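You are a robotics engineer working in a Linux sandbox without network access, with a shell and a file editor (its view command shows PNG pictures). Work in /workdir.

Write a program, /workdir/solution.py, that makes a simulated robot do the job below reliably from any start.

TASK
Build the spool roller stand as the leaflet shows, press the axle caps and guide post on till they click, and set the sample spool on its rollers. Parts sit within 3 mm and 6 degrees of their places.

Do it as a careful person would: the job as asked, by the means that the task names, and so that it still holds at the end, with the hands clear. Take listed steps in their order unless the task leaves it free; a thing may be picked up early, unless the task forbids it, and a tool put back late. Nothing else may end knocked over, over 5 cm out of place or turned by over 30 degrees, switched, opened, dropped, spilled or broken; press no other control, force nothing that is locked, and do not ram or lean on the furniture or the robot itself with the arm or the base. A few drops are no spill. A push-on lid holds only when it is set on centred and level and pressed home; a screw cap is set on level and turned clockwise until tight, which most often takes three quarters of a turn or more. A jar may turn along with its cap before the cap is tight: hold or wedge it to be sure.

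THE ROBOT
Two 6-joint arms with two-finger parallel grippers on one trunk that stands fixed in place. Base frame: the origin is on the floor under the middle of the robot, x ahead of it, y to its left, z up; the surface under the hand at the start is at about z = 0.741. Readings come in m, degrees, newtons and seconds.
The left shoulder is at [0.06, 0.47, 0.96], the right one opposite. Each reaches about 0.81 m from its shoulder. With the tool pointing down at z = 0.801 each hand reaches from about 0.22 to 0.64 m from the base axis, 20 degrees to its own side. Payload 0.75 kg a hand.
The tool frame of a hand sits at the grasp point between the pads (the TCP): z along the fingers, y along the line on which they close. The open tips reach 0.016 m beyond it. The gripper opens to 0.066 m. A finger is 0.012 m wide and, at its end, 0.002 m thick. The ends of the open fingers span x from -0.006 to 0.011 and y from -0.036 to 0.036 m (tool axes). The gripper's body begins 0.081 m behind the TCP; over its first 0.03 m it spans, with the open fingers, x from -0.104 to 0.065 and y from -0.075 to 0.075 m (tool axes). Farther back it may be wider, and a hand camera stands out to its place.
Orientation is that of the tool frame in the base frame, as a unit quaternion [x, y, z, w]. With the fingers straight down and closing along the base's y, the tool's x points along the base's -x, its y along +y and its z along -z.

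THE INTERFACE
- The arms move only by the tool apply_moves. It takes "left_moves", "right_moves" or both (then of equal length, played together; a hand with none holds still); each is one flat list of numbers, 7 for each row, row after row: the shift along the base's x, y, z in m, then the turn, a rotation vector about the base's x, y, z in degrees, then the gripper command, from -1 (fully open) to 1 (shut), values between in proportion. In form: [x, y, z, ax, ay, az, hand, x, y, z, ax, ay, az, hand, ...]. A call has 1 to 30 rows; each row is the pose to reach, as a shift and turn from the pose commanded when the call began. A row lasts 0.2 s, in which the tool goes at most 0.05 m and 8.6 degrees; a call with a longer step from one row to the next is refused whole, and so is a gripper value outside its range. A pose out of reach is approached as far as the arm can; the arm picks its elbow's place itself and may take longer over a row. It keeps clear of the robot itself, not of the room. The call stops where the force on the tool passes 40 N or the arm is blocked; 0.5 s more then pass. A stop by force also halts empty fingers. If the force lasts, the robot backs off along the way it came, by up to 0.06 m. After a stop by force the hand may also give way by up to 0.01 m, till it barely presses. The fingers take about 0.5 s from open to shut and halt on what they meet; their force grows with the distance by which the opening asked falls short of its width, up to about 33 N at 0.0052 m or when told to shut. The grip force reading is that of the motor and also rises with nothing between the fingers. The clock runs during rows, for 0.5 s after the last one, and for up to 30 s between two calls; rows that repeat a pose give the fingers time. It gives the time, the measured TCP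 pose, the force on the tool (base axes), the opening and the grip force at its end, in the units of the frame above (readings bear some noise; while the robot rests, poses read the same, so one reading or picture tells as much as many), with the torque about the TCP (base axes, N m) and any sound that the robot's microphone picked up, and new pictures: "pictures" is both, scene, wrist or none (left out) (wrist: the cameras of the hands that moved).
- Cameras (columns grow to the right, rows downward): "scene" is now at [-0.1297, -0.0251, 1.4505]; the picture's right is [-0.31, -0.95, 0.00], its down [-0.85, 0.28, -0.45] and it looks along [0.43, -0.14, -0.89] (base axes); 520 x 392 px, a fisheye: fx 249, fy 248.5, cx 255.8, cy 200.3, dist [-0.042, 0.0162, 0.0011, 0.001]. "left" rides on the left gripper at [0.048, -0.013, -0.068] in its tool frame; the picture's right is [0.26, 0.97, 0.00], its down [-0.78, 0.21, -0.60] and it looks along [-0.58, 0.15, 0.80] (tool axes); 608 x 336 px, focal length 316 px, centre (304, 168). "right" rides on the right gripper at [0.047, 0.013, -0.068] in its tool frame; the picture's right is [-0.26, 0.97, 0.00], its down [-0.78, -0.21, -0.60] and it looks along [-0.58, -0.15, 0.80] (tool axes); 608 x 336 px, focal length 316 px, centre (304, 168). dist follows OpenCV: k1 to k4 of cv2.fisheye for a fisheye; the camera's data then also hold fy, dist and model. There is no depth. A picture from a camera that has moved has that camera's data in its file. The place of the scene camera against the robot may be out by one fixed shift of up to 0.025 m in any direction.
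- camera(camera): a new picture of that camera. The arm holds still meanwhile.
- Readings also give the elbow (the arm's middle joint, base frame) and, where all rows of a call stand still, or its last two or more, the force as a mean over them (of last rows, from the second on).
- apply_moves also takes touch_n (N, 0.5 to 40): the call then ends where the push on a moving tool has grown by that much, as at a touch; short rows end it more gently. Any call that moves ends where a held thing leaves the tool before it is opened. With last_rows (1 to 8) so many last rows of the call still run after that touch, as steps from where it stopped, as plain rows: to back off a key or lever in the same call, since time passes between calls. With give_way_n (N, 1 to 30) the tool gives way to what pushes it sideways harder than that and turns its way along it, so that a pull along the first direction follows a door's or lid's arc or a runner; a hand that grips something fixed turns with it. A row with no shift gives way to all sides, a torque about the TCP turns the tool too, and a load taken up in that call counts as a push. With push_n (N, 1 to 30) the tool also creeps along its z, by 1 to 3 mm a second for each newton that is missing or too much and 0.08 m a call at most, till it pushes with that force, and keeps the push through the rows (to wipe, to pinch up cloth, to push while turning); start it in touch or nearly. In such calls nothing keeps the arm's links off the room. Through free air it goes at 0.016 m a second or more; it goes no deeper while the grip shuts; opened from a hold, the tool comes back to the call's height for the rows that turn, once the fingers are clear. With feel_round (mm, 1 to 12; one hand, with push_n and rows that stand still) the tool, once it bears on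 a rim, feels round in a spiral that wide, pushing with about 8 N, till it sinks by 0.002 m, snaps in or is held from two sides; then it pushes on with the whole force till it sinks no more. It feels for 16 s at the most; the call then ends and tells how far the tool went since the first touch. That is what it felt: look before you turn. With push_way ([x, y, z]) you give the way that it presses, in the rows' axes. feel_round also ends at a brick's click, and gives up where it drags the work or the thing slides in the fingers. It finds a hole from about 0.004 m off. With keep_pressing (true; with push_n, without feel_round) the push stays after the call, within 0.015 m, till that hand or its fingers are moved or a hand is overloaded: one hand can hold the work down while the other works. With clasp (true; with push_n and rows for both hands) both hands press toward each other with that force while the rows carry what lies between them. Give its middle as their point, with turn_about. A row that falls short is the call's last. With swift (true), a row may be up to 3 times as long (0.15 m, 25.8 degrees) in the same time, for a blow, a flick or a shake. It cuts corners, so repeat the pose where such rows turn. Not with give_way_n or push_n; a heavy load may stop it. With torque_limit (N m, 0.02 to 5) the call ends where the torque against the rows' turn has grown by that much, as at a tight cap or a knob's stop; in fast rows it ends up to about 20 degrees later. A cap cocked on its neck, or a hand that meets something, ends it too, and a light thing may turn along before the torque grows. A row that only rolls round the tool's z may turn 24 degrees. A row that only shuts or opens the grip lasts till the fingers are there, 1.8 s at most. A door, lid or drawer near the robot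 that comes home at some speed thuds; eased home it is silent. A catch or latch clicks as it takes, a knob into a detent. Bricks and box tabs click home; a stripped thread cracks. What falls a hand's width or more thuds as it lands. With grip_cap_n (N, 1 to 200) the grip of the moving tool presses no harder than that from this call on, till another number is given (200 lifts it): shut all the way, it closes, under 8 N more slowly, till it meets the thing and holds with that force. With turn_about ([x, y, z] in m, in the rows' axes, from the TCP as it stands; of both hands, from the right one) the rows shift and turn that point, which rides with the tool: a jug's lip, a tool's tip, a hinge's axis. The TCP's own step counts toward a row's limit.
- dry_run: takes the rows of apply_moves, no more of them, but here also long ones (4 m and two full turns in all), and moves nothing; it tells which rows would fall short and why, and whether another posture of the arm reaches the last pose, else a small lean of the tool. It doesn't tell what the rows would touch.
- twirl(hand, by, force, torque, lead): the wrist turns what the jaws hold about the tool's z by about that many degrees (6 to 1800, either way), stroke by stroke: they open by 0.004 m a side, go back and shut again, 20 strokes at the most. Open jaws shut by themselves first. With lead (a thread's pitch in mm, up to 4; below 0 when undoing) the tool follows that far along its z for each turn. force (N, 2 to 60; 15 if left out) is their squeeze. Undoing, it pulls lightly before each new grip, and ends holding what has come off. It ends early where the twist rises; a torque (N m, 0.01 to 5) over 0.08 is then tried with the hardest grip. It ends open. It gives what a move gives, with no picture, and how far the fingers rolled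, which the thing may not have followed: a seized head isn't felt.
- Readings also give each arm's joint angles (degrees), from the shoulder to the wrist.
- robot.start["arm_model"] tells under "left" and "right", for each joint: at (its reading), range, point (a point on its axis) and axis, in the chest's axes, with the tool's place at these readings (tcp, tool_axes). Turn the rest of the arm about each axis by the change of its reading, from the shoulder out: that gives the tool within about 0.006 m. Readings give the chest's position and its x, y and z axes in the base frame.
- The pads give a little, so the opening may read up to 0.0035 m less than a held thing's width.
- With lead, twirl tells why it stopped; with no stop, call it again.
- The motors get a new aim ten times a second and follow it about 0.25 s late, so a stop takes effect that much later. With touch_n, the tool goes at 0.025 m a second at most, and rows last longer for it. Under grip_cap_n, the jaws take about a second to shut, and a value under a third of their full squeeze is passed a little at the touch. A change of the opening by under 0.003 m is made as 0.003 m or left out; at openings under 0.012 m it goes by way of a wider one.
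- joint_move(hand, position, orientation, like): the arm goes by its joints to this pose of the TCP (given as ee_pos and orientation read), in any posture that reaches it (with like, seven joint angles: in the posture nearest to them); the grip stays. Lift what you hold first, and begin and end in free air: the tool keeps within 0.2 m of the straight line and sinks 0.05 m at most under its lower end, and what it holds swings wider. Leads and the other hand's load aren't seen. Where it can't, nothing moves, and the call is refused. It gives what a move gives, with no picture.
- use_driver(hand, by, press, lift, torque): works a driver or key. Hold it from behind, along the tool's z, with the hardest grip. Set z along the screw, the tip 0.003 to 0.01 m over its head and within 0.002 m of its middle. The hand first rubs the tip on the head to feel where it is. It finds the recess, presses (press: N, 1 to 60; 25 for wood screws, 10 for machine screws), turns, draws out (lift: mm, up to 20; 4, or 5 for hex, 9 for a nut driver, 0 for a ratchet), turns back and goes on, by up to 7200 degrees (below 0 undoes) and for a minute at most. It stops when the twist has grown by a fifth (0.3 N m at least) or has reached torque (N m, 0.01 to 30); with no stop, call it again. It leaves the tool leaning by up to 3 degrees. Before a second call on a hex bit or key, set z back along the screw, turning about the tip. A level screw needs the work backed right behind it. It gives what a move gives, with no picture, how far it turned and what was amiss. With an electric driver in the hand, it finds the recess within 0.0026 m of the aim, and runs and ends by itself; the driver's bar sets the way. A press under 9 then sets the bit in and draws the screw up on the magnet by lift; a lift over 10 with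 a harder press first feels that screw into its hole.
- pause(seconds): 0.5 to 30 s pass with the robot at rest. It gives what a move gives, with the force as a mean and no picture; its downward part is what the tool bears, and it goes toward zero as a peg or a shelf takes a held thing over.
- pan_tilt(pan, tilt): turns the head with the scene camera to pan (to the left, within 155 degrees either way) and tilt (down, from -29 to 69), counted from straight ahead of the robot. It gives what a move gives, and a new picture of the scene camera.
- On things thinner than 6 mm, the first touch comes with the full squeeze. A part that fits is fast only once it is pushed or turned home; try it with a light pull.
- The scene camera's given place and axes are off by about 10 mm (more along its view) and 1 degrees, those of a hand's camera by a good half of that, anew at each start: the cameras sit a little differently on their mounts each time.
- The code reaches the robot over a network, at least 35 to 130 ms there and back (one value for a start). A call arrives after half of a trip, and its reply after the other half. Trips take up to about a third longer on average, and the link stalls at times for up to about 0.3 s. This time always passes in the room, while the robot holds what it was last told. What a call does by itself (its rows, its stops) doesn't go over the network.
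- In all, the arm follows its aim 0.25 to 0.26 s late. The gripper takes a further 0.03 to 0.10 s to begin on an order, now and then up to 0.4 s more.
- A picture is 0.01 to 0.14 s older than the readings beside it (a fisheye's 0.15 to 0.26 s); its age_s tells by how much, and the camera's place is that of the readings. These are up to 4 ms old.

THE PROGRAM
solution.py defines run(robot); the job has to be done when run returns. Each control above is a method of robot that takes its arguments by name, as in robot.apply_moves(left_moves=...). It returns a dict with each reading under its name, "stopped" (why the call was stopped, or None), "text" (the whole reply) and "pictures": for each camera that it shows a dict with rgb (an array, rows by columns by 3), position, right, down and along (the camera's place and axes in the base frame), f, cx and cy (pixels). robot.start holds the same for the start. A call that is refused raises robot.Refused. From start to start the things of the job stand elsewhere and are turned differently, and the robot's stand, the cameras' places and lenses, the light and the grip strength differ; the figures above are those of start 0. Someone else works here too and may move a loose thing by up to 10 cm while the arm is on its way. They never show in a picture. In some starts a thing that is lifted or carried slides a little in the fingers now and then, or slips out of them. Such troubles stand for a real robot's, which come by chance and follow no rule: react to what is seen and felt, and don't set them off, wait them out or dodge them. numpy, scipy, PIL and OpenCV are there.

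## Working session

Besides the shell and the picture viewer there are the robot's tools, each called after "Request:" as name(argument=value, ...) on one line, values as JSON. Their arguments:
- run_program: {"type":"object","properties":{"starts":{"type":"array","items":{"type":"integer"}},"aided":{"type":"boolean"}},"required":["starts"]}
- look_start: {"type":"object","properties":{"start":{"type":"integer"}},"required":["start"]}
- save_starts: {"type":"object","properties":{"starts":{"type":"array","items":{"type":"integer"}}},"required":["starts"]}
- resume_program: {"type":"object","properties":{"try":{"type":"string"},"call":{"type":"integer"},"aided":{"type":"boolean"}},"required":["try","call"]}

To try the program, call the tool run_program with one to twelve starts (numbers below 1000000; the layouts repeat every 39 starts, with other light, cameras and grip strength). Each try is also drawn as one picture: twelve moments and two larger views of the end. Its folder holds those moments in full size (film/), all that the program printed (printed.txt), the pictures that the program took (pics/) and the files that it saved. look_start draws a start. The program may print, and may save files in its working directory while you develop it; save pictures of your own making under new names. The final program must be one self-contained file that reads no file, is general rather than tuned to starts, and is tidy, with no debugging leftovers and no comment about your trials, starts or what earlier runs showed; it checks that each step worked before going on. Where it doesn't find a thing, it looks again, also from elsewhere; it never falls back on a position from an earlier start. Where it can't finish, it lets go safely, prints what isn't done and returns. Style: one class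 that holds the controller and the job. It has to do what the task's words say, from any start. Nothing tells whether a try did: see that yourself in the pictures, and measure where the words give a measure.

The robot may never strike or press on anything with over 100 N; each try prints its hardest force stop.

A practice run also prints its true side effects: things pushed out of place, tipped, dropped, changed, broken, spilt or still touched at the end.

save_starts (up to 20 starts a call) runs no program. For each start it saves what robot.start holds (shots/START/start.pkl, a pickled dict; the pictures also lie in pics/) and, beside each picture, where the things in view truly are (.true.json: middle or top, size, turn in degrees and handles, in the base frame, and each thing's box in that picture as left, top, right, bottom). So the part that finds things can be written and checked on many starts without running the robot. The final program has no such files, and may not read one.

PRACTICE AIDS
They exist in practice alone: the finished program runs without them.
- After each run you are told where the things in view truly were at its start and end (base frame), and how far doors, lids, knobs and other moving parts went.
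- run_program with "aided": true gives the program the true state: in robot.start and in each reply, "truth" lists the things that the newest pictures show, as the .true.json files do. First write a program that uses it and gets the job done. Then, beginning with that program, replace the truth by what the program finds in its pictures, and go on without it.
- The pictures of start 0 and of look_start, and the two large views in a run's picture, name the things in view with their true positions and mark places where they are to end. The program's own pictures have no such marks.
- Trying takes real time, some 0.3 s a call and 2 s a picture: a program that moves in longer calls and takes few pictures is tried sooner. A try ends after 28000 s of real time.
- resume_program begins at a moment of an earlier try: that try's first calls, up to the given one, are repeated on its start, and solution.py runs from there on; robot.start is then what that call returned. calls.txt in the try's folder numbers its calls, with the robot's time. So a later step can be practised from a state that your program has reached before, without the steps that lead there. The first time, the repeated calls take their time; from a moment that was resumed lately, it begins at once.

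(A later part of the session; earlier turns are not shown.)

```bash
cd /workdir && cat tools/hook.py tools/resume.py tools/ed.py tools/fd.sh tools/ov.sh tools/feas3.py build.sh; ls tools; ls | head -50; ls runs 2>/dev/null | tail -5
```

```text
# ======== DEV HOOK
import pickle, time, traceback, sys
np.set_printoptions(precision=2, suppress=True, linewidth=200)
U6 = np.repeat([MM, DEG], 3)
TN = {'roller stand base': BASE, 'bearing rack': BEARING_RACK, 'axle rack': AXLE_RACK, 'filament guide post': POST, 'black axle cap': CAP,
      'blue bearing': BEARING, 'flanged roller': ROLLER, 'steel axle': AXLE, 'small sample spool': SPOOL}
EV = []; CALLS = []; FITS = []; DRV = []; LAST = Record(truth=None, t=0)
def ev(*a): EV.append(f'{len(CALLS):4d} {LAST.t:6.1f} ' + ' '.join(str(x) for x in a))
class Tap:
    def __init__(s, r): s.r = r; s.start = LAST.start; s.Refused = r.Refused
    def __getattr__(s, n):
        def f(**k):
            try: r = getattr(s.r, n)(**k)
            except s.Refused as e: CALLS.append((n, None, str(e))); ev('REFUSED', e); raise
            CALLS.append((n, None, r)); LAST.t = r.get('time', LAST.t)
            if n == 'camera': tr = r.get('truth'); LAST.truth = tr['things'] if isinstance(tr, dict) else tr
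            for l in r['text'].split('\n'):
                if not l.startswith('stops so far') and any(w in l.lower() for w in ('sound', 'click', 'thud', 'reach', 'stop', 'heard', 'clear')): ev('TEXT', l[:200])
            return r
        return f
def terr(kind, T):
    c = [t for t in LAST.truth or [] if TN.get(t['name']) is kind]
    if not c: return ''
    t = min(c, key=lambda t: norm(np.array(t['centre']) - T[:3, 3])); p = np.array(t['centre'])
    if kind in (BASE, BEARING_RACK, AXLE_RACK): p[2] = t['foot_top_z'][0]
    return f"err{((T[:3,3]-p)*1000).round(1)} yaw {np.arctan2(T[1,0],T[0,0])/DEG:.0f}/{t['yaw']} tilt {t['tilt']}"
STATES = {}
KINDS = {k.name: k for k in TN.values()}
def snap(b):
    import io
    class P(pickle.Pickler):
        def persistent_id(s, o): return 'L' if o is LEAFLET else o.name if isinstance(o, Record) and hasattr(o, 'grips') else None
    f = io.BytesIO(); P(f).dump({k: v for k, v in vars(b).items() if k not in ('robot', 'reply', 'heard')}); return f.getvalue()
def unsnap(b, data):
    import io
    class P(pickle.Unpickler):
        def persistent_load(s, n): return LEAFLET if n == 'L' else KINDS[n]
    fresh = b.arms; vars(b).update(P(io.BytesIO(data)).load())
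    for t in b.things: vars(t).setdefault('pressed', 0); vars(t).setdefault('snapped', False)
    for h in HANDS: b.arms[h].push = np.zeros(6); vars(b.arms[h]).update({k: v for k, v in vars(fresh[h]).items() if k not in vars(b.arms[h])})
def instrument():
    m0, d0, l0 = Builder.match, Builder.drive, Builder.look
    def look(s, arm):
        v = l0(s, arm); v.call = len(CALLS) - 1; v.side = arm.side; v.tool = arm.pose; v.width = arm.width; return v
    def match(s, thing, views, guess, *a, **k):
        f = m0(s, thing, views, guess, *a, **k); who = sys._getframe(1).f_code.co_name
        if len(a) > 2: return f
        FITS.append(dict(n=thing.number, views=[(v.call, v.side, v.camera, v.tool, v.width) for v in views], guess=guess, pose=f.pose, a=a, k=k, table=s.table, hands={h: (x.pose, x.width) for h, x in s.arms.items()},
                         things=[(t.kind.name, t.pose, t.on.number if t.on else None, t.lost) for t in s.things]))
        ev('fit' if who != 'sightings' else 'sfit', len(FITS) - 1, who, thing.kind.name, f'{f.support:.2f}/{f.shown:.0f}', 'd', (gap(guess, f.pose) / U6).round(1), terr(thing.kind, f.pose)); return f
    def drive(s, a, q, free=True):
        q0 = a.q; d0(s, a, q, free); h = a.side
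        DRV.append((len(CALLS), h, free, q0, q, a.q, np.c_[a.bias, a.drag], a.push.copy(), a.aim + a.offset, sys._getframe(2).f_code.co_name, s.reply[h + '_contact_force'], a.width))
    r0 = Builder.recheck
    def recheck(s, thing, views, *a):
        g, n, k = thing.pose, len(EV), len(FITS); f = r0(s, thing, views, *a); del EV[n:], FITS[k + 1:]
        if f: FITS[k]['pose'] = f.pose
        ev('fit', k, sys._getframe(1).f_code.co_name[:4], thing.kind.name, *([f'{f.support:.2f}/{f.shown:.0f}', 'd', (gap(g, f.pose) / U6).round(1), terr(thing.kind, f.pose)] if f else ['NONE'])); return f
    Builder.recheck = recheck
    Builder.match, Builder.drive, Builder.look = match, drive, look
    def wrap(n):
        f0 = getattr(Builder, n)
        def f(s, *a, **k):
            if n == 'press_home': STATES.setdefault(f'p{a[0]}', (len(CALLS), snap(s)))
            if n == 'mount': STATES.setdefault(a[0], (len(CALLS), snap(s)))
            ev('>', n, *[x.kind.name if hasattr(x, 'kind') else x.side if hasattr(x, 'side') else x for x in a if isinstance(x, (Record, int, float)) and not hasattr(x, 'tool')]); r = f0(s, *a, **k)
            if n == 'close_on': ev('width', round(a[0].width*1000,1), 'grasp err', (twist(inv(a[1].pose @ a[2].tool) @ a[0].pose) / U6).round(1))
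            if n == 'calibrate_arms': ev('cal', s.table, *[x.offset / DEG for x in s.arms.values()], terr(BASE, s.base.pose))
            return r
        setattr(Builder, n, f)
    for n in WRAP:
        if hasattr(Builder, n): wrap(n)
WRAP = 'find refind calibrate_arms seize close_on release mount free_hands move_to_spot press_home tamp line_up verify recover stage_base'.split()
def dump():
    open('ev.txt', 'w').write('\n'.join(EV) + '\n')
    pickle.dump(dict(calls=CALLS, fits=FITS, drv=DRV, states=STATES, start=LAST.start), open('log.pkl', 'wb'))
_print = print
def print(*a):
    ev('PRINT', *a)
    if not str(a[0]).startswith(('short', 'seat', 'dbg')): _print(*a)
_run = run
def run(robot):
    instrument(); LAST.start = robot.start; t0 = time.time()
    if 'RESUME' in globals():
        Builder.prepare = lambda b: unsnap(b, RESUME)
        LAST.start = dict(robot.pause(seconds=0.5), pictures={h: robot.camera(camera=h)['pictures'][h] for h in HANDS})
    try: _run(Tap(robot))
    except Exception as e: print('EXC', repr(e), [f'{x.name}:{x.lineno}' for x in traceback.extract_tb(e.__traceback__) if x.name != 'f'][2:])
    finally: print(len(CALLS), 'calls', sum(c[0] == 'camera' for c in CALLS), 'pics', LAST.t, 's; real', round(time.time() - t0)); dump()
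# resume.py RUN step [extra.py]: builds a solution.py that carries on from that step
import sys,glob,pickle,os
d=sorted(glob.glob(f'/workdir/runs/{sys.argv[1]}*'),key=len)[0]; L=pickle.load(open(d+'/log.pkl','rb')); k=sys.argv[2]; n,data=L['states'][int(k) if k.isdigit() else k]
last=int(open(d+'/calls.txt').read().split('\n')[-2].split()[0]); n=last-sum(not isinstance(c[2],str) for c in L['calls'][n:])
open('/tmp/res.py','w').write(f'\n\nRESUME = {data!r}\n'+''.join(open(f).read() for f in sys.argv[3:])); os.system('/workdir/build.sh /tmp/res.py'); print(os.path.basename(d),'call',n)
import glob,re
def _find(a):
    F=[f for f in sorted(glob.glob('/workdir/src/*.py')) if a in open(f).read()]
    assert len(F)==1 and open(F[0]).read().count(a)==1,(F,a[:70]); return F[0],open(F[0]).read()
def sub(a,b):
    f,s=_find(a); open(f,'w').write(s.replace(a,b))
def fn(name,b):
    """replace a whole function or method (b may be empty or hold several)"""
    f,s=_find(f'def {name}('); m=re.search(rf'^( *)def {name}\(.*\n(?:(?:\1 .*)?\n)*',s,re.M); old=m.group(0); tail=old[len(old.rstrip('\n')):]
    open(f,'w').write(s.replace(old,b.strip('\n')+tail if b else ''))
def fsub(f,a,b):
    s=open(f).read(); assert a in s,a[:70]; open(f,'w').write(s.replace(a,b))
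#!/bin/sh
# compact feed / vice log
python3 /workdir/tools/ev.py $1 ${2:-0} ${3:-9999} '^(PRINT|TEXT|REF)' | cut -c1-60 | sed 's/^[0-9]* dbg feed //; s/^[0-9]* dbg vice /v/; s/^[0-9]* REFUSED.*/R/; s/ \[/:/; s/\] //' | tr '\n' ';'; echo
#!/bin/sh
# overview of a run
python3 /workdir/tools/ev.py $1 ${2:-0} ${3:-9999} '^(> press|> tamp|> line_up|> refind|> move_to|PRINT (seat|trouble|dbg vice)|TEXT)' | cut -c1-64 | sed 's/^[0-9]* dbg vice /v/; s/^\(v.*\) \[.*/\1/; s/> line_up \(.\).*/L\1/; s/> press_home.*/P/; s/> tamp.*/T/; s/^[0-9]* seat /s/; s/ *$//' | tr '\n' ';'; echo
_m=__name__; __name__='x'; exec(open('/workdir/tools/feas.py').read())
def builder(s):
    th,z=layout(s); b=Builder(Record(start=pickle.load(open(f'/workdir/shots/{s}/start.pkl','rb')))); b.table=z; b.things=th
    for t in th: t.lost=False; t.number=t.name
    b.base=[t for t in th if t.kind is BASE][0]; br,ar=[[t for t in th if t.kind is k][0] for k in (BEARING_RACK,AXLE_RACK)]
    behind=frame(Z*z+b.base.pose[:3,3]*[1,1,0],Z,np.cross(Z,ar.pose[:3,3]-br.pose[:3,3]))
    b.fence=[(LEAFLET,behind@pose(Y*(max(apply(inv(behind)@T,sh.corners)[:,1].max() for sh,T in b.bodies())+.005)))]
    b.outline=np.vstack([apply(T,sh.corners) for sh,T in b.bodies()])
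    for st in STEPS: b.parts.append(next(t for t in th if t.kind is st.kind and not any(t is p for p in b.parts)))
    return b
def where(B): return f'({B[0,3]:.2f},{B[1,3]:.2f},{twist(B)[5]/DEG:.0f})'
def report(b,B,ns=range(12)):
    o=''
    for n in ns:
        pk=b.pick_station(b.parts[n],b.base,*b.parts[:n]); l=choose_grip(pk); p=choose_grip(b.step_station(n,B),pk)
        o+=' X' if not l else ' -' if not p else f' {p.side[0]}{p.cost-l.cost:.0f}'
        if STEPS[n].presses: p=b.pressing(n,B,n<8); o+='/-' if not p else f'/{p.side[0]}{p.cost:.0f}'
    k=[b.backing(n,B,'right',STEPS[n].holds) for n in (6,7)]
    return where(B)+o+' F'+str([round(x.strength) if x else 0 for x in k])
if _m=='__main__':
    for s in map(int,sys.argv[1:]):
        b=builder(s); t0=time.time(); B=b.best_spot(range(12)); print(s,f'{time.time()-t0:.0f}s',where(b.base.pose),None if B is None else report(b,B),flush=True)
#!/bin/sh
cd /workdir; if [ "$1" = final ]; then cat src/[0-9]*.py > solution.py; else cat src/[0-9]*.py $1 tools/hook.py > solution.py; fi; python3 -c "import solution"; rm -rf __pycache__
an1.py
an2.py
an3.py
an4.py
an5.py
an6.py
crop.py
dev.py
drv.py
e1.py
e2.py
e3.py
e4.py
ed.py
ev.py
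exlib.py
fake.py
fd.sh
feas.py
feas2.py
feas3.py
fit_finger.py
fit_parts.py
fitbase.py
fits.py
frc.py
hook.py
lay.py
lay2.py
mini.py
mkviews.py
mock.py
models_dev.py
mont.py
noise.py
noise2.py
ov.sh
pics.py
refit.py
replay.py
rerun.py
resume.py
sagfit.py
st.py
t_detect.py
tr.py
vis0.py
x1.py
x10.py
x10b.py
x11.py
x12.py
x12b.py
x13.py
x13b.py
x14.py
x2.py
x3.py
x4.py
x5.py
x6.py
x6b.py
x7.py
x7b.py
x8.py
x8b.py
x9.py
x9b.py
xr.py
build.sh
pics
runs
shots
solution.py
src
start0
tools
v
074_start2
075_start2
076_start2
077_start2
fake12_
```

```bash
cd /workdir && ls runs/077_start2 runs/077_start2/film | head -40; cat runs/077_start2/calls.txt | tail -3; ls start0/pics; python3 -c "
import json;d=json.load(open('shots/2/pics/000_scene.true.json'));
print(json.dumps(d)[:3000])"
```

```text
runs/077_start2:
calls.txt
ev.txt
film
film.png
log.pkl
pics
printed.txt
solution.py

runs/077_start2/film:
00_1108s.png
01_1167s.png
02_1296s.png
03_1365s.png
04_1438s.png
05_1603s.png
06_1688s.png
07_1871s.png
08_1970s.png
09_2075s.png
10_2304s.png
11_2362s.png
1697 2360.0 s joint_move
1698 2360.8 s joint_move
1699 2361.6 s joint_move
000_left.json
000_left.png
000_right.json
000_right.png
000_scene.json
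000_scene.png
{"time_s": 0.0, "things": [{"name": "roller stand base", "centre": [0.331, -0.004, 0.761], "size": [0.086, 0.16, 0.025], "yaw": -2.0, "tilt": 0, "foot_top_z": [0.749, 0.774], "box": [307, 220, 359, 265]}, {"name": "blue bearing", "centre": [0.404, 0.276, 0.769], "size": [0.022, 0.022, 0.007], "yaw": 158.0, "tilt": 90, "foot_top_z": [0.758, 0.78]}, {"name": "blue bearing", "centre": [0.377, 0.209, 0.769], "size": [0.022, 0.022, 0.007], "yaw": 158.0, "tilt": 90, "foot_top_z": [0.758, 0.78]}, {"name": "blue bearing", "centre": [0.465, 0.252, 0.769], "size": [0.022, 0.022, 0.007], "yaw": 158.0, "tilt": 90, "foot_top_z": [0.758, 0.78]}, {"name": "blue bearing", "centre": [0.438, 0.185, 0.769], "size": [0.022, 0.022, 0.007], "yaw": 158.0, "tilt": 90, "foot_top_z": [0.758, 0.78]}, {"name": "flanged roller", "centre": [0.516, 0.192, 0.771], "size": [0.03, 0.03, 0.056], "yaw": 158.0, "tilt": 90, "foot_top_z": [0.756, 0.786], "box": [294, 174, 310, 189]}, {"name": "flanged roller", "centre": [0.581, 0.166, 0.771], "size": [0.03, 0.03, 0.056], "yaw": 158.0, "tilt": 90, "foot_top_z": [0.756, 0.786], "box": [307, 166, 322, 181]}, {"name": "steel axle", "centre": [0.394, -0.247, 0.767], "size": [0.017, 0.02, 0.112], "yaw": 9.0, "tilt": 90, "foot_top_z": [0.758, 0.776], "box": [386, 246, 415, 261]}, {"name": "steel axle", "centre": [0.446, -0.237, 0.767], "size": [0.017, 0.02, 0.112], "yaw": 9.0, "tilt": 90, "foot_top_z": [0.758, 0.776], "box": [386, 234, 414, 247]}, {"name": "small sample spool", "centre": [0.552, -0.214, 0.823], "size": [0.14, 0.14, 0.045], "yaw": 11.0, "tilt": 90, "foot_top_z": [0.751, 0.895], "box": [392, 196, 419, 227]}, {"name": "filament guide post", "centre": [0.311, -0.147, 0.782], "size": [0.02, 0.012, 0.067], "yaw": -55.0, "tilt": 0, "foot_top_z":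 [0.749, 0.816], "box": [367, 253, 380, 266]}, {"name": "bearing rack", "centre": [0.488, 0.203, 0.759], "size": [0.15, 0.26, 0.021], "yaw": -112.0, "tilt": 0, "foot_top_z": [0.749, 0.77], "box": [257, 163, 332, 219]}, {"name": "axle rack", "centre": [0.5, -0.224, 0.758], "size": [0.15, 0.25, 0.019], "yaw": -79.0, "tilt": 0, "foot_top_z": [0.749, 0.768], "box": [377, 200, 418, 266]}]}
```

View /workdir/start0/pics/000_scene.png

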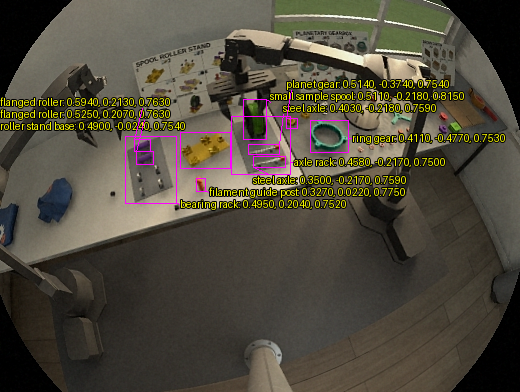

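```bash
cd /workdir && tools/fd.sh 077 | cut -c1-1800; echo; tools/fd.sh 070_start2 764 930 | cut -c1-1700; cat tools/x14.py | head -40; cat tools/xr.py
```

```text
6 seat 6:17 -.6 .31.9 ;R;v2 0 63.2:-1 0 0;R;R;v8 7 61.4:-1 0 -1;R;R;v12 15 60.7:0 -1 0;R;R;v18 20 54.1:-1 -1 0;R;R;v6 4 50.8:-15 -17 3;R;R;R;R;v8 6 48.5:-15 -10 -1;R;R;R;R;v13 13 47.3:-15 -9 -1;R;R;R;R;v13 20 46.1:-16 -8 -1;R;R;R;R;v13 29 44.5:-17 -8 -1;R;R;R;R;v13 27 43:-17 -7 -1;R;R;R;R;v13 27 42.2:-18 -7 -1;R;R;R;R;v13 27 41:-18 -7 -1;R;R;R;R;v13 31 40.1:-19 -7 -1;R;R;R;R;v13 30 39.8:-19 -6 -1;R;R;R;R;v13 28 39.4:-19 -7 -1;R;R;R;R;v13 28 39.3:-20 -6 -1;R;R;R;R;v15 27 37.7:-20 -6 -1;R;R;R;R;R;R;R;R;R;R;195 trouble: 6 the base does not show where it should be ;210 seat 6:6.1 -.7 .21.4 ;R;R;R;v3 1 63.1:-6 1 0;v2 0 60:-7 -1 0;R;R;v3 1 56.4:-7 -1 0;R;R;v4 2 54.1:-4 0 -1;R;R;v6 4 51.2:-2 0 -1;R;R;v11 13 50.7:-2 0 0;R;R;v16 20 50:-2 -1 0;R;R;R;R;v16 28 47.4:-3 -2 0;R;R;R;R;v16 30 46.2:-8 -4 1;R;R;R;R;v16 27 44:-10 -4 1;R;R;R;R;v16 33 43.9:-11 -3 1;R;R;R;R;v16 33 43.9:-12 -3 1;R;R;R;v18 33 44:-14 -2 1;R;R;R;R;R;R;R;R;R;R;R;R;376 seat 6:.2 -.4 .1.2 ;0:6.2 -.5 .2;1:4.3 .1 .8;1:1.5 .9 .6;1:.5 .7 -.3;2:.4 .6 -.3;4:.5 .5 -.1;5:.3 .4 .1;0:72.4 .5 0;2:72.4 .1 .2;4:72.3 .3 -.2;6:72.1 .2 0;8:70.3 .3 1.2;8:70.2 .5 .4;10:69.7 .2 .5;12:69.1 -.2 .4;13:68.1 .2 .4;14:66.4 .3 .4;15:65 .4 .4;15:63.2 .5 .2;15:59.4 .5 .9;14:57.4 .5 .7;14:55.4 .9 .3;14:53.6 .5 .6;14:51.5 .3 .2;14:49.3 .4 -.2;14:47.8 .3 .4;14:45.5 .3 0;14:43.7 .2 .1;15:40.9 .2 .3;14:37 .4 .6;13:34.2 .5 .7;12:32.9 .4 .6;13:30.9 .4 .2;13:28.7 .3 .2;13:26.5 .2 .3;13:23.9 .4 .1;12:22.3 .3 0;13:20.3 .3 .1;13:18.1 .3 -.1;13:15.5 .3 .2;13:13.3 .2 0;13:10.7 .2 0;13:8.4 .3 -.2;13:5.9 1.2 .6;12:3.8 1.1 .5;13:1.4 1.2 .7;12:.3 1.1 .5;13:0 .9 .3;569 seat 7:18.6 -.2 0.5 ;v0 4 63.6:0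 1 -1;v0 9 62.4:0 -1 1;v0 16 60.9:0 -1 0;v0 0 54.1:0 1 2;v0 0 50.3:2 -1 -1;v0 1 47.6:3 -1 -2;v0 6 45.6:4 0 0;v0 16 40.1:4 0 0;v0 1 37.2:7 1 3;622 seat 7:17 -1.1 .2

764 seat 5:.6 .4 .4.2 ;0 1:5.1 .1 .4;1 1:2.7 -.2 .3;1 1:.1 .3 1;1 1:.2 .7 -.3;3 1:-.2 .8 -.2;0 32:72.9 .3 .1;2 32:72.9 .5 .4;4 32:72.8 .6 .5;5 32:71.8 .3 .1;6 32:71.7 .2 .2;8 32:71.6 .1 .3;10 32:71.5 0 .2;11 32:70.6 -.1 .2;13 32:68.8 -.3 .5;13 32:68.6 .1 .8;15 32:68.5 .1 .7;17 32:68.1 .3 .7;18 32:68 .7 .8;20 32:61.8 -.8 2.5;17 32:53.5 0 1.7;14 32:47.6 .4 1;13 32:43.9 1 -.4;13 32:40.6 .3 -.5;13 32:36.4 .3 -.5;13 32:32.4 .7 -.6;13 32:29.3 .5 -.3;13 32:26.4 .2 -.2;13 32:23.4 .5 -.2;13 32:20.2 .5 -.1;13 32:17 .6 .1;13 32:14.1 0 .2;13 32:11.2 .2 .4;13 32:7.6 .4 .3;13 32:3.4 .6 .4;R;13 32:1.6 .5 1;R;R;R;15 32:1.2 .4 1.2;R;R;R;17 32:1.3 .5 1;R;R;19 32:1.3 .4 .9;R;R;21 32:1.3 .5 .9;R;R;R;22 32:1.1 .5 1.4;R;R;R;24 32:-.1 .5 1.8;R;R;R;R;
def feed(self, arm, goal, way, limit, helper=None):
    def miss():
        given = apply(helper.pose - forward(helper.side, helper.stay), FINGERTIPS) * [1, 1, 0]
        return apply(arm.pose - goal, HUB) - given
    HUB = apply(inv(arm.pose) @ arm.load.pose, X * .049); y = STEPS[self.done].seat[1, 3] / MM
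    force, stride, trim, k, tw = 0, MM, np.zeros(3), 0, 0
    while k < 70 and miss() @ way > 0 and norm(np.cross(miss(), way)) < 8 * MM:
        before = miss(); k += 1
        self.brace(helper, way * force); arm.push = wrench(-way * force)
        G = goal @ pose(HUB, Y * DEG * 8 * np.sin(tw * np.pi / 2)) @ pose(-HUB)
        self.drive(arm, inverse(arm.side, pose(apply(arm.pose - goal, HUB) - before + way * (before @ way - stride) + trim) @ G), free=False)
        gain = (before - miss()) @ way
        if k % 4 == 0 and k > 10: self.look(helper); print(round(force), tw, (self.base.pose[:3, :3].T @ miss() / MM).round(1), rel(self, y))
        trim = np.clip(trim - 0.3 * (miss() - way * (miss() @ way)), -2 * MM, 2 * MM)
        lag = stride - gain + 1.5 * MM * (gain < 2.5 * MM)
        force = np.clip(force + min(lag / softness(arm.side, arm.q, way), 2) + 0.3 * (gain < MM), 0, 23)
        tw += force > 22.5
        stride = np.clip(gain, 0.5 * MM, 4 * MM)
    raise RuntimeError('end')
Builder.feed = feed
m0 = Builder.mount
def mount(self, n): self.parts[6].pose = self.base.pose @ at(96, 63, 17); m0(self, n)
Builder.mount = mount

def rel(b, y):
    T = LAST.truth; B = [t for t in T if t['name'] == 'roller stand base']
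    if not B: return 'no base'
    B = B[0]; F = inv(pose([*B['centre'][:2], B['foot_top_z'][0]], Z * B['yaw'] * DEG)); s = f"B{B['centre'][0]*1000:.0f},{B['centre'][1]*1000:.0f}"
    for t in T:
        p = apply(F, t['centre']) / MM - [0, y, 24]
        if TN.get(t['name']) in (BEARING, AXLE, ROLLER, CAP) and abs(p[1]) < 15 and abs(p[0]) < 130 and (TN[t['name']] in (AXLE, CAP) or p[2] > 1.5 or abs(t['tilt'] - 90) > 1):
            s += f" |{p[0]:.0f} {p[1]:.0f} {p[2]:.0f} t{t['tilt']-90}"
    return s
```

```bash
cd /workdir && cp -r src /tmp/src_c9 && cat > /tmp/e.py <<'E'
exec(open('/workdir/tools/ed.py').read())
fn('vice','''
def vice(end, way, span):
    """The tool pose with one fingertip on a roller, behind its flange, and the other so much farther out."""
    inner, outer = np.array([(26, 0, 12), (26 + span, 0, 4)]) * MM
    closing = unit(outer - inner)
    return end @ frame((outer + inner) / 2, np.cross(Y, closing), way * closing) @ pose(-FINGERTIPS)
''')
fn('vices','''
def vices(end, span):
    """The grips that squeeze an axle's head or cap toward the stand."""
    ends = [(end @ at(z=23, turn=X * lean), (lean / 20) ** 2) for lean in range(-30, 31, 10)]
    return [Record(tool=vice(end, way, span), opening=span + 12, cost=cost, end=end, at_span=partial(vice, end, way))
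            for (end, cost), way in product(ends, (1, -1))]
''')
fn('saddles','')
sub("vices(at(y=y), 60, 66)","vices(at(y=y), 49)")
sub("vices(at(y=y, turn=Z * 180), 47, 57)","vices(at(y=y, turn=Z * 180), 34)")
sub("side, plan.grip.holds, hand_bodies","side, STEPS[number].holds, hand_bodies")
E
python3 /tmp/e.py; cat > tools/x15.py <<'E'

def press_home(self, number, out, backed):
    plan = self.pressing(number, self.base.pose, False); arm, grip = self.arms[plan.side], plan.grip
    self.park(self.other(arm)); self.reach_for(arm, grip); y = STEPS[number].seat[1, 3] / MM
    self.approach(arm, self.base.pose @ grip.at_span(31.5 + out / MM))
    end = self.base.pose @ grip.end; way = end[:3, 0]
    self.look(arm); print(plan.side, rel(self, y), (end[:3, :3].T @ apply(arm.pose - self.base.pose @ grip.at_span(31.5 + out / MM), FINGERTIPS) / MM).round(1))
    self.set_fingers(arm, arm.opening - 7)
    arm.opening = 0; cap = 4; n = 0
    while cap < 40 and n < 26:
        span = np.sqrt((arm.width / MM) ** 2 - 64); n += 1
        tool = self.base.pose @ grip.at_span(span); miss = apply(arm.pose - tool, FINGERTIPS)
        tool = pose(way * (miss @ way)) @ tool
        arm.push = wrench(-6 * end[:3, 2], -way * span / 2 * MM)
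        self.aim_at(arm, self.command(arm, inverse(arm.side, tool), np.sign(inverse(arm.side, tool) - arm.q)))
        w = arm.width
        self.read(self.robot.apply_moves(**{arm.side + '_moves': [0, 0, 0, 0, 0, 0, 1 - 2 * (w / MM - 0.35 * cap - 3) / OPEN] * 3}, grip_cap_n=cap))
        f = self.reply[arm.side + '_grip_force']
        self.look(arm); print(cap, round(f), round(arm.width / MM, 1), (end[:3, :3].T @ miss / MM).round(1), rel(self, y))
        cap += 2 * (w - arm.width < 1.2 * MM)
    sys.exit()
Builder.press_home = press_home
E
python3 tools/resume.py 070_start2 p6 tools/xr.py tools/x15.py
```

```text
070_start2 call 930
```

Request:
resume_program(try="070_start2", call=930, aided=true)

```text
start 2: the program ran to its end; ended at 1439 s after 81 calls; force stops 0; side effects: rs roller is still touched; rs axle is still touched; picture: runs/078_start2/film.png
truly, at the start (base frame, m): roller stand base middle [0.331, -0.004, 0.761], turned -2.0 degrees; blue bearing middle [0.404, 0.276, 0.769], turned 158.0 degrees; blue bearing middle [0.377, 0.209, 0.769], turned 158.0 degrees; blue bearing middle [0.465, 0.252, 0.769], turned 158.0 degrees; blue bearing middle [0.438, 0.185, 0.769], turned 158.0 degrees; flanged roller middle [0.516, 0.192, 0.771], turned 158.0 degrees; flanged roller middle [0.581, 0.166, 0.771], turned 158.0 degrees; steel axle middle [0.394, -0.247, 0.767], turned 9.0 degrees; steel axle middle [0.446, -0.237, 0.767], turned 9.0 degrees; small sample spool middle [0.552, -0.214, 0.823], turned 11.0 degrees; filament guide post middle [0.311, -0.147, 0.782], turned -55.0 degrees; bearing rack middle [0.488, 0.203, 0.759], turned -112.0 degrees; axle rack middle [0.5, -0.224, 0.758], turned -79.0 degrees
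truly, at the end (base frame, m): roller stand base middle [0.341, -0.007, 0.761], turned -104.0 degrees; blue bearing middle [0.409, 0.016, 0.778], turned -80.0 degrees; blue bearing middle [0.39, -0.056, 0.774], turned -20.0 degrees; flanged roller middle [0.398, -0.023, 0.776], turned 1.0 degrees; flanged roller middle [0.321, -0.002, 0.772], turned 166.0 degrees; steel axle middle [0.395, -0.035, 0.776], turned -27.0 degrees; steel axle middle [0.446, -0.237, 0.767], turned 9.0 degrees; small sample spool middle [0.552, -0.214, 0.823], turned 11.0 degrees; filament guide post middle [0.311, -0.147, 0.782], turned -55.0 degrees; axle rack middle [0.5, -0.224, 0.758], turned -79.0 degrees; bearing rack middle [0.485, 0.205, 0.759], turned -112.0 degrees; planet gear middle [0.486, -0.399, 0.761], turned -86.0 degrees; blue t-shirt middle [0.499, 0.632, 0.771], its own corners (two of the hem, then the upper outer ends) [[0.448, 0.611, 0.752], [0.504, 0.638, 0.751], [0.529, 0.569, 0.75], [0.461, 0.749, 0.75]], the middle of its top edge [0.546, 0.665, 0.751], 22% lying open; planet gear middle [0.565, -0.417, 0.761], turned -79.0 degrees; roller stand leaflet middle [0.796, -0.061, 0.882], turned -97.0 degrees; planet gear middle [0.507, -0.475, 0.761], turned -93.0 degrees
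right B344,5 |-36 0 0 t-6 |36 -1 0 t-6 |18 0 0 t0 [-0.1  0.1  0. ]
4 1 49.5 [-2.8 -0.4  0. ] B344,5 |-36 0 0 t-5 |36 -1 0 t-5 |18 0 0 t0
4 4 47.9 [-0.4  0.1 -1.8] B344,5 |-37 -0 1 t-5 |36 0 0 t-5 |1 0 0 t2 |18 1 0 t-1
4 4 47.9 [ 1.7 -0.5 -1.4] B344,4 |-37 -0 1 t-4 |35 0 0 t-4 |0 0 0 t2 |17 -1 0 t-1
6 5 47.9 [ 2.1 -0.6 -1.4] B344,4 |-37 -0 1 t-4 |36 0 0 t-4 |1 0 0 t3 |18 -0 0 t-1
8 6 47.8 [ 2.8 -0.5 -1.8] B343,3 |-36 1 1 t-5 |36 0 0 t-4 |1 0 0 t2 |18 1 0 t-1
10 10 47.6 [ 4.4 -1.  -1.2] B343,2 |-37 1 1 t-4 |36 0 0 t-4 |1 0 0 t3 |18 -0 0 t-1
12 12 47.3 [ 5.1 -1.2 -1.5] B342,0 |-37 1 1 t-5 |36 0 0 t-5 |0 0 0 t2 |18 1 0 t-1
14 13 47.3 [ 7.  -1.2 -1.3] B342,0 |-37 1 1 t-5 |36 0 0 t-4 |1 0 0 t3 |18 1 0 t-1
16 16 47.1 [ 7.2 -1.3 -1.5] B342,-1 |-37 -0 1 t-5 |35 0 0 t-5 |0 0 0 t2 |17 -1 0 t-1
18 16 47.1 [ 8.  -1.4 -1.3] B342,-1 |-37 -0 2 t-5 |36 0 0 t-5 |0 0 1 t3 |17 -1 0 t-2
20 19 46.7 [ 8.3 -1.4 -1.5] B341,-3 |-37 1 1 t-6 |35 0 0 t-5 |0 0 1 t2 |17 0 0 t-1
22 18 46.7 [10.2 -1.6 -1.2] B341,-3 |-37 1 2 t-7 |36 0 0 t-5 |0 0 1 t3 |17 0 0 t-2
24 18 46.6 [10.4 -1.7 -1.3] B341,-4 |-37 1 1 t-8 |36 0 0 t-5 |1 0 1 t3 |17 0 0 t-1
26 24 46.1 [11.4 -1.4 -1.2] B341,-4 |-37 1 2 t-10 |36 0 0 t-5 |1 0 1 t3 |17 0 0 t-2
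28 24 45.7 [12.  -1.4 -1.4] B341,-5 |-38 -1 2 t-11 |36 0 0 t-5 |2 -1 1 t3 |17 -1 1 t-2
30 33 45.1 [12.8 -1.5 -0.9] B340,-6 |-39 -0 2 t-14 |35 0 0 t-5 |0 0 1 t3 |15 -0 1 t-2
32 33 44.4 [13.2 -1.4 -0.8] B341,-7 |-38 -0 3 t-16 |35 -1 1 t-6 |1 -0 2 t3 |15 -1 1 t-2
34 33 43.7 [13.8 -0.6 -0.6] B341,-7 |-39 -1 3 t-19 |35 -1 1 t-6 |2 -1 2 t4 |15 -1 2 t-2
36 33 43.3 [13.9 -0.8 -0.3] B341,-7 |-39 0 4 t-20 |35 -1 1 t-6 |2 -1 3 t4 |14 -1 2 t-3
38 33 42.7 [14.1 -0.9  0.1] B341,-7 |-39 0 5 t-20 |36 -1 1 t-5 |2 -1 3 t5 |14 -1 3 t-4
78 calls 24 pics 1439.1 s; real 246
```

```bash
cd /workdir && cat > /tmp/e.py <<'E'
exec(open('/workdir/tools/ed.py').read())
fn('vices','''
def vices(end, span, holds=()):
    """The grips that squeeze an axle's head or cap toward the stand."""
    ends = [(end @ at(z=23, turn=X * lean), (lean / 20) ** 2) for lean in range(-30, 31, 10)]
    return [Record(tool=vice(end, way, span), opening=span + 12, cost=cost, end=end, at_span=partial(vice, end, way),
                   holds=holds) for (end, cost), way in product(ends, (1, -1))]


def rim_holds(y):
    """The grips with the fingers' lower corners on the rim of a seated far bearing."""
    return [grip for lean in (36, 42, 48, 54)
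            for grip in pinches((5 * np.cos(lean * DEG) - 37, y, 5 * np.sin(lean * DEG) + 28), Y, 20, [-lean],
                                cost=(54 - lean) / 12, spare=7)]
''')
sub("vices(at(y=y), 49)","vices(at(y=y), 49, rim_holds(y))")
sub("side, STEPS[number].holds, hand_bodies","side, plan.grip.holds, hand_bodies")
E
python3 /tmp/e.py; cat > tools/x15.py <<'E'

def press_home(self, number, out, backed):
    plan = self.pressing(number, self.base.pose, True); arm, grip = self.arms[plan.side], plan.grip; y = STEPS[number].seat[1, 3] / MM
    helper = self.other(arm); hold = plan.backing.grip
    self.park(arm); self.reach_for(helper, hold); self.approach(helper, self.base.pose @ hold.tool)
    self.set_fingers(helper, 14); helper.stay = helper.q
    self.look(helper); print('helper', helper.width, self.reply[helper.side + '_grip_force'], grip.cost, hold.cost, rel(self, y))
    def brace(f): helper.push = wrench(f - Z * 12); self.drive(helper, helper.stay, free=False)
    brace(0 * X)
    self.reach_for(arm, grip)
    self.approach(arm, self.base.pose @ grip.at_span(31.5 + out / MM))
    end = self.base.pose @ grip.end; way = end[:3, 0]; B = self.base.pose[:3, :3].T
    self.set_fingers(arm, arm.opening - 7); self.set_fingers(arm, arm.opening - 6); self.set_fingers(arm, arm.opening - 4)
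    T = 8; w = arm.width
    for n in range(30):
        f = T if n % 2 else -2
        span = np.sqrt((arm.width / MM) ** 2 - 64)
        tool = self.base.pose @ grip.at_span(span); miss = apply(arm.pose - tool, FINGERTIPS)
        brace(way * f)
        arm.push = wrench(-6 * end[:3, 2], -way * span / 2 * MM) + wrench(-way * f * 0.7)
        self.drive(arm, inverse(arm.side, tool), free=False)
        arm.opening = arm.width / MM - 10
        self.read(self.robot.apply_moves(**{arm.side + '_moves': [0, 0, 0, 0, 0, 0, 1 - 2 * arm.opening / OPEN] * 3}, grip_cap_n=22 if n < 22 else 35))
        g = self.reply[arm.side + '_grip_force']
        self.look(helper); print(f, round(g), round(arm.width / MM, 1), (B @ apply(arm.pose - tool, FINGERTIPS) / MM).round(), (B @ apply(helper.pose - forward(helper.side, helper.stay), FINGERTIPS) / MM).round(), rel(self, y))
        if n % 2 == 0 and n:
            T = min(T + 3 * (w - arm.width < 0.6 * MM), 20); w = arm.width
    sys.exit()
Builder.press_home = press_home
E
python3 tools/resume.py 070_start2 p6 tools/xr.py tools/x15.py; sed -i 's/_print(\*a)$/_print(*a) if len(sys.argv) > 99 or str(a[0]).startswith(("EXC", "trouble", "Not")) or a[1:2] == ("calls",) else 0/' tools/hook.py; grep -n "_print" tools/hook.py;  python3 tools/resume.py 070_start2 p6 tools/xr.py tools/x15.py
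```

```text
070_start2 call 930
5:np.set_printoptions(precision=2, suppress=True, linewidth=200)
79:_print = print
82:    if not str(a[0]).startswith(('short', 'seat', 'dbg')): _print(*a) if len(sys.argv) > 99 or str(a[0]).startswith(("EXC", "trouble", "Not")) or a[1:2] == ("calls",) else 0
070_start2 call 930
```

Request:
resume_program(try="070_start2", call=930, aided=true)

```text
start 2: the program ran to its end; ended at 2013 s after 565 calls; force stops 0; side effects: rs bearing is still touched; rs roller is still touched; rs axle is still touched; picture: runs/079_start2/film.png
truly, at the start (base frame, m): roller stand base middle [0.331, -0.004, 0.761], turned -2.0 degrees; blue bearing middle [0.404, 0.276, 0.769], turned 158.0 degrees; blue bearing middle [0.377, 0.209, 0.769], turned 158.0 degrees; blue bearing middle [0.465, 0.252, 0.769], turned 158.0 degrees; blue bearing middle [0.438, 0.185, 0.769], turned 158.0 degrees; flanged roller middle [0.516, 0.192, 0.771], turned 158.0 degrees; flanged roller middle [0.581, 0.166, 0.771], turned 158.0 degrees; steel axle middle [0.394, -0.247, 0.767], turned 9.0 degrees; steel axle middle [0.446, -0.237, 0.767], turned 9.0 degrees; small sample spool middle [0.552, -0.214, 0.823], turned 11.0 degrees; filament guide post middle [0.311, -0.147, 0.782], turned -55.0 degrees; bearing rack middle [0.488, 0.203, 0.759], turned -112.0 degrees; axle rack middle [0.5, -0.224, 0.758], turned -79.0 degrees
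truly, at the end (base frame, m): roller stand base middle [0.347, 0.007, 0.761], turned -103.0 degrees; blue bearing middle [0.414, 0.029, 0.773], turned 169.0 degrees; blue bearing middle [0.397, -0.041, 0.773], turned -22.0 degrees; blue bearing middle [0.336, 0.047, 0.773], turned 166.0 degrees; flanged roller middle [0.405, -0.007, 0.773], turned -6.0 degrees; flanged roller middle [0.327, 0.012, 0.772], turned 167.0 degrees; steel axle middle [0.402, -0.019, 0.772], turned -14.0 degrees; steel axle middle [0.446, -0.237, 0.767], turned 9.0 degrees; small sample spool middle [0.552, -0.214, 0.823], turned 11.0 degrees; filament guide post middle [0.311, -0.147, 0.782], turned -55.0 degrees; bearing rack middle [0.485, 0.205, 0.759], turned -112.0 degrees; axle rack middle [0.5, -0.224, 0.758], turned -79.0 degrees; planet gear middle [0.486, -0.399, 0.761], turned -86.0 degrees; roller stand leaflet middle [0.796, -0.061, 0.882], turned -97.0 degrees; planet gear middle [0.565, -0.417, 0.761], turned -79.0 degrees; planet gear middle [0.507, -0.475, 0.761], turned -93.0 degrees
trouble: 6 stopped in row 1 (left hand): the held thing left the tool; the commanded pose is now the measured one
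trouble: 6 stopped in row 3 (left hand): the held thing left the tool; the commanded pose is now the measured one
trouble: 6 stopped (left hand): the held thing left the tool; the commanded pose is now the measured one
trouble: 6 stopped (left hand): the held thing left the tool; the commanded pose is now the measured one
trouble: 6 stopped in row 1 (left hand): the held thing left the tool; the commanded pose is now the measured one
trouble: 6 stopped in row 6 (left hand): the held thing left the tool; the commanded pose is now the measured one
trouble: 6 stopped (left hand): the held thing left the tool; the commanded pose is now the measured one
EXC RuntimeError(RuntimeError('stopped (left hand): the held thing left the tool; the commanded pose is now the measured one')) ['build:1666', 'persist:1656']
562 calls 81 pics 2012.7 s; real 929
```

```bash
cd /workdir && python3 tools/ev.py 079 0 9999 '^(PRINT|TEXT)' | cut -d' ' -f2- | cut -c1-110; grep -c REFUSED runs/079*/ev.txt
```

```text
seat 6 [17 -.7 .3] 2.2 
helper .0182 33.2 0 0 B344,5 |-36 0 0 t-5 |36 -1 0 t-6 |18 0 0 t0 
-2 19 47.1 [1 0 -1] [0 0 0] B344,5 |-36 0 0 t-5 |36 -1 0 t-5 |1 0 0 t2 |18 0 0 t0 
8 19 46.9 [1 0 -1] [0 0 0] B344,5 |-36 0 0 t-4 |36 -1 0 t-6 |1 0 0 t2 |18 0 0 t0 
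-2 19 46.9 [2 0 -1] [0 0 0] B344,5 |-37 -0 0 t-4 |35 0 0 t-5 |0 0 0 t2 |17 0 0 t0 
11 18 46.9 [2 0 -1] [0 0 0] B344,5 |-37 -0 0 t-4 |35 0 0 t-5 |0 0 0 t2 |17 -1 0 t0 
-2 19 46.9 [1 0 -1] [0 0 0] B344,5 |-36 0 0 t-4 |36 -1 0 t-5 |1 0 0 t2 |18 -1 0 t0 
14 19 46.9 [2 0 -1] [1 0 0] B344,5 |35 0 0 t-5 |17 -1 0 t0 
-2 18 46.7 [0 -1 0] [-1 -1 0] B344,7 |36 -1 0 t-5 |18 -1 0 t0 
TEXT stopped in row 1 (left hand): the held thing left the tool; the commanded pose is now the measured one 
trouble: 6 stopped in row 1 (left hand): the held thing left the tool; the commanded pose is now the measured 
seat 6 [16.2 -.9 .4] 3.3 
TEXT stopped in row 3 (left hand): the held thing left the tool; the commanded pose is now the measured one 
trouble: 6 stopped in row 3 (left hand): the held thing left the tool; the commanded pose is now the measured 
seat 6 [16.4 -.9 .5] 3.1 
helper .0139 1 0 0 B344,2 |36 0 0 t-3 |17 -1 0 t0 
-2 19 46.4 [0 0 0] [-1 0 -1] B344,2 |36 0 0 t-3 |0 0 0 t2 |17 -1 0 t0 
TEXT stopped (left hand): the held thing left the tool; the commanded pose is now the measured one 
trouble: 6 stopped (left hand): the held thing left the tool; the commanded pose is now the measured one 
seat 6 [16.1 -.9 .4] 3.6 
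helper .0175 20.3 0 0 B344,2 |36 0 0 t-4 |17 -1 0 t0 
-2 19 46.4 [0 0 0] [0 0 0] B344,2 |36 -1 0 t-3 |17 -1 -1 t0 
8 18 46.4 [0 0 0] [0 0 0] B344,2 |36 -1 -1 t-3 |2 -1 -1 t2 |17 -1 -1 t0 
-2 18 46.2 [0 0 0] [0 0 0] B344,2 |36 -1 -1 t-3 |1 -1 -1 t2 |17 -1 -1 t0 
8 17 46.2 [0 0 0] [0 0 0] B343,2 |36 0 0 t-3 |1 0 -1 t2 |17 0 -1 t0 
-2 18 46.2 [0 0 0] [0 0 0] B343,2 |36 0 -1 t-3 |1 0 -1 t2 |17 0 -1 t0 
11 18 46.2 [1 0 0] [1 0 0] B343,2 |36 0 0 t-3 |1 0 -1 t2 |17 0 -1 t0 
-2 17 46.2 [1 0 0] [0 0 0] B343,2 |36 0 0 t-3 |1 0 -1 t2 |17 0 -1 t0 
14 18 46.2 [1 0 0] [1 0 0] B343,2 |36 0 -1 t-3 |1 0 -1 t2 |17 0 -1 t0 
-2 17 46.2 [0 0 0] [0 0 0] B343,3 |36 0 0 t-3 |1 0 -1 t2 |17 0 -1 t0 
TEXT stopped (left hand): the held thing left the tool; the commanded pose is now the measured one 
trouble: 6 stopped (left hand): the held thing left the tool; the commanded pose is now the measured one 
seat 6 [15.5 -.6 .2] 3.2 
helper .0177 20 0 0 B341,-1 |36 0 0 t-3 |16 0 -1 t0 
-2 19 45.7 [0 1 0] [0 0 0] B341,-1 |36 0 0 t-3 |1 -1 -1 t2 |16 0 -1 t0 
8 18 45.7 [1 1 0] [0 0 0] B341,-1 |36 0 -1 t-3 |2 -1 -1 t2 |16 -1 -1 t0 
-2 19 45.7 [1 1 0] [0 0 0] B341,-1 |36 0 -1 t-3 |2 -1 -1 t2 |16 0 -1 t0 
8 18 45.6 [1 1 0] [0 0 0] B341,-1 |36 0 -1 t-3 |2 -1 -1 t2 |16 0 -1 t0 
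-2 18 45.6 [1 1 0] [0 0 0] B341,-1 |36 0 -1 t-2 |1 -1 -1 t2 |16 0 -1 t0 
11 18 45.7 [1 0 0] [1 0 0] B341,-1 |36 0 -1 t-2 |2 -1 -1 t2 |16 -1 -1 t0 
-2 19 45.6 [1 0 -1] [0 0 0] B341,-1 |36 0 -1 t-2 |1 -1 -1 t2 |16 0 -1 t0 
14 18 45.6 [1 0 0] [1 0 0] B340,-1 |35 1 -1 t-2 |0 0 -1 t2 |16 0 -1 t0 
-2 18 45.6 [1 0 -1] [1 0 0] B341,-1 |36 0 -1 t-2 |1 -1 -1 t2 |16 0 -1 t0 
TEXT stopped in row 1 (left hand): the held thing left the tool; the commanded pose is now the measured one 
trouble: 6 stopped in row 1 (left hand): the held thing left the tool; the commanded pose is now the measured 
seat 6 [15.3 -.6 .1] 3.1 
helper .0177 19.6 0 0 B340,-2 |37 -0 0 t-2 |17 -0 -1 t0 
-2 6 36.7 [5 1 -1] [-1 0 0] B340,-2 |16 -0 -1 t0 
8 8 26.4 [13 2 -2] [-1 0 0] B340,-2 |37 -0 0 t3 |15 0 -1 t0 
-2 18 26.5 [17 2 -9] [-2 1 0] B341,-1 |35 0 0 t2 |15 0 -1 t0 
8 19 26 [16 2 -8] [-2 1 0] B342,-1 |14 0 -1 t0 
-2 19 14.8 [14 5 -7] [-9 5 0] B347,7 |15 0 -1 t0 
TEXT stopped in row 6 (left hand): the held thing left the tool; the commanded pose is now the measured one 
trouble: 6 stopped in row 6 (left hand): the held thing left the tool; the commanded pose is now the measured 
seat 6 [13.1 -.8 0] 3.4 
helper .0177 33 0 0 B348,8 |-37 -0 0 t-3 |14 1 -1 t0 
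-2 18 43.3 [0 -1 -1] [0 0 0] B348,8 |-37 -0 0 t-3 |1 1 -1 t2 |14 1 -1 t-1 
8 18 43.3 [1 -1 -1] [0 0 0] B348,7 |-38 -0 0 t-3 |0 1 -1 t2 |13 1 -1 t-1 
-2 18 43.3 [1 0 -1] [0 0 0] B348,7 |-37 0 0 t-3 |1 1 -1 t2 |14 1 -1 t-1 
8 17 43.3 [1 -1 -1] [0 0 1] B348,7 |-37 0 0 t-2 |1 1 -1 t2 |14 1 -1 t-1 
-2 17 43.3 [1 -1 -1] [0 0 1] B348,7 |-37 0 0 t-3 |1 1 0 t2 |14 1 -1 t0 
11 17 43.3 [1 -1 -1] [0 0 1] B348,7 |-37 0 0 t-2 |2 -0 0 t2 |14 -0 -1 t-1 
-2 18 43.2 [1 0 -1] [0 0 1] B348,7 |-37 0 0 t-2 |1 1 -1 t2 |14 1 -1 t0 
14 18 43.2 [1 -1 -1] [2 0 1] B348,7 |2 -0 -1 t2 |14 1 -1 t-1 
-2 19 43 [1 0 -1] [1 0 1] B348,7 |0 1 -1 t2 |13 0 -1 t0 
17 19 43 [1 0 0] [4 0 1] B348,7 |2 -0 0 t2 |14 1 -1 t0 
-2 18 42.8 [-1 -2 0] [1 -1 1] B348,10 |36 -0 0 t-2 |2 -0 0 t2 |14 -0 -1 t0 
TEXT stopped (left hand): the held thing left the tool; the commanded pose is now the measured one 
trouble: 6 stopped (left hand): the held thing left the tool; the commanded pose is now the measured one 
EXC RuntimeError(RuntimeError('stopped (left hand): the held thing left the tool; the commanded pose is now th
562 calls 81 pics 2012.7 s; real 929 
6
```

```bash
cd /workdir && cat > /tmp/e.py <<'E'
exec(open('/workdir/tools/ed.py').read())
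fn('rim_holds','''
def roller_holds(y):
    """The grips on the far half of a seated roller, which keep the whole row from climbing out of its pockets."""
    return [grip for lean, roll in product((36, 44, 52), (0, -15, 15))
            for grip in pinches((-14, y, 23), at(turn=X * roll)[:3, 1], 24, [-lean], 4, (52 - lean) / 16 + abs(roll) / 30)]
''')
sub("49, rim_holds(y))","49, roller_holds(y))")
sub("(lean / 20) ** 2) for","(lean / 35) ** 2) for")
sub("plan.grip.holds, hand_bodies(plan.way[0], OPEN))","plan.grip.holds, hand_bodies(ahead @ plan.way[0], OPEN))")
sub("""        for side in HANDS:
            plan = choose_touch(side, STEPS[number].presses, base, obstacles, self.table)
""","""        ahead = pose(-20 * MM * base[:3, :3] @ STEPS[number].way)
        for side, grip in product(HANDS, STEPS[number].presses):
            plan = choose_touch(side, [grip], base, obstacles, self.table)
""")
fn('brace','''
    def brace(self, arm, force):
        """Has the hand on the stand return what friction does not take of a force."""
        arm.push = wrench(0.6 * force - Z * HOLD_DOWN)
        self.hop(arm, self.command(arm, arm.stay, 0))
''')
sub("HOLD_DOWN, TABLE_GRIP = 20, 11","HOLD_DOWN, TABLE_GRIP = 24, 11")
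fn('squeeze','''
    def squeeze(self, arm, grip, helper, limit):
        """Shuts the fingers like a vice, till a snap or till they get no further.

        The hand follows as the span shrinks. Where the stand is held, the arm adds a push of its own up
        to a limit in newtons.
        """
        end, snaps = self.base.pose @ grip.end, self.snaps
        way, push, clamp, stalls = end[:3, 0], 0, 0, 0
        while (self.snaps == snaps or clamp < 12) and arm.width > 27 * MM and stalls < (9 if arm.width > 32 * MM else 2):
            before, hardest = arm.width, arm.opening < arm.width / MM - 10.5
            if not hardest:
                self.set_fingers(arm, arm.opening - 3.2)
            clamp, span = self.reply[arm.side + '_grip_force'], arm.width / MM
            spare = 33 - norm(self.reply[arm.side + '_contact_force'])
            push = min(push + min(4 if push < 10 else 3 * (stalls > 0), spare), clamp, limit)
            tool = self.base.pose @ grip.at_span(span)
            miss = apply(arm.pose - tool, FINGERTIPS)
            if helper:
                self.brace(helper, way * push)
                tool = pose(way * (miss @ way - 0.7 * MM)) @ tool
            arm.push = wrench(-way * push) + wrench(-6 * end[:3, 2], -way * span / 2 * MM)
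            self.drive(arm, inverse(arm.side, pose(-1.5 * MM * end[:3, 2]) @ tool), free=False)
            stalls = stalls + 1 if hardest and before - arm.width < 0.25 * MM else 0
            print('dbg vice', round(push), round(clamp), round(arm.width / MM, 1), round(33 - spare), (end[:3, :3].T @ miss / MM).round())
        self.set_fingers(arm, arm.width / MM - 2.5)
''')
sub("grip.at_span(min(43.5 + out / MM, 62.5))","grip.at_span(31.5 + out / MM)")
E
python3 /tmp/e.py; cat > tools/x16.py <<'E'

def persist(self, action, tries):
    for _ in range(tries):
        if action(): return
        if self.parts[self.done].pressed: self.seating(self.done); sys.exit()
Builder.persist = persist
b0 = Builder.brace
def brace(self, arm, f):
    b0(self, arm, f); o = self.other(arm)
    if o.engaged:
        self.robot.apply_moves(**{o.side + '_moves': [0] * 6 + [1 - 2 * o.opening / OPEN]}, grip_cap_n=27)
        self.look(arm); print('r', rel(self, STEPS[self.done].seat[1, 3] / MM))
Builder.brace = brace
E
python3 tools/resume.py 070_start2 p6 tools/xr.py tools/x16.py
```

```text
070_start2 call 930
```

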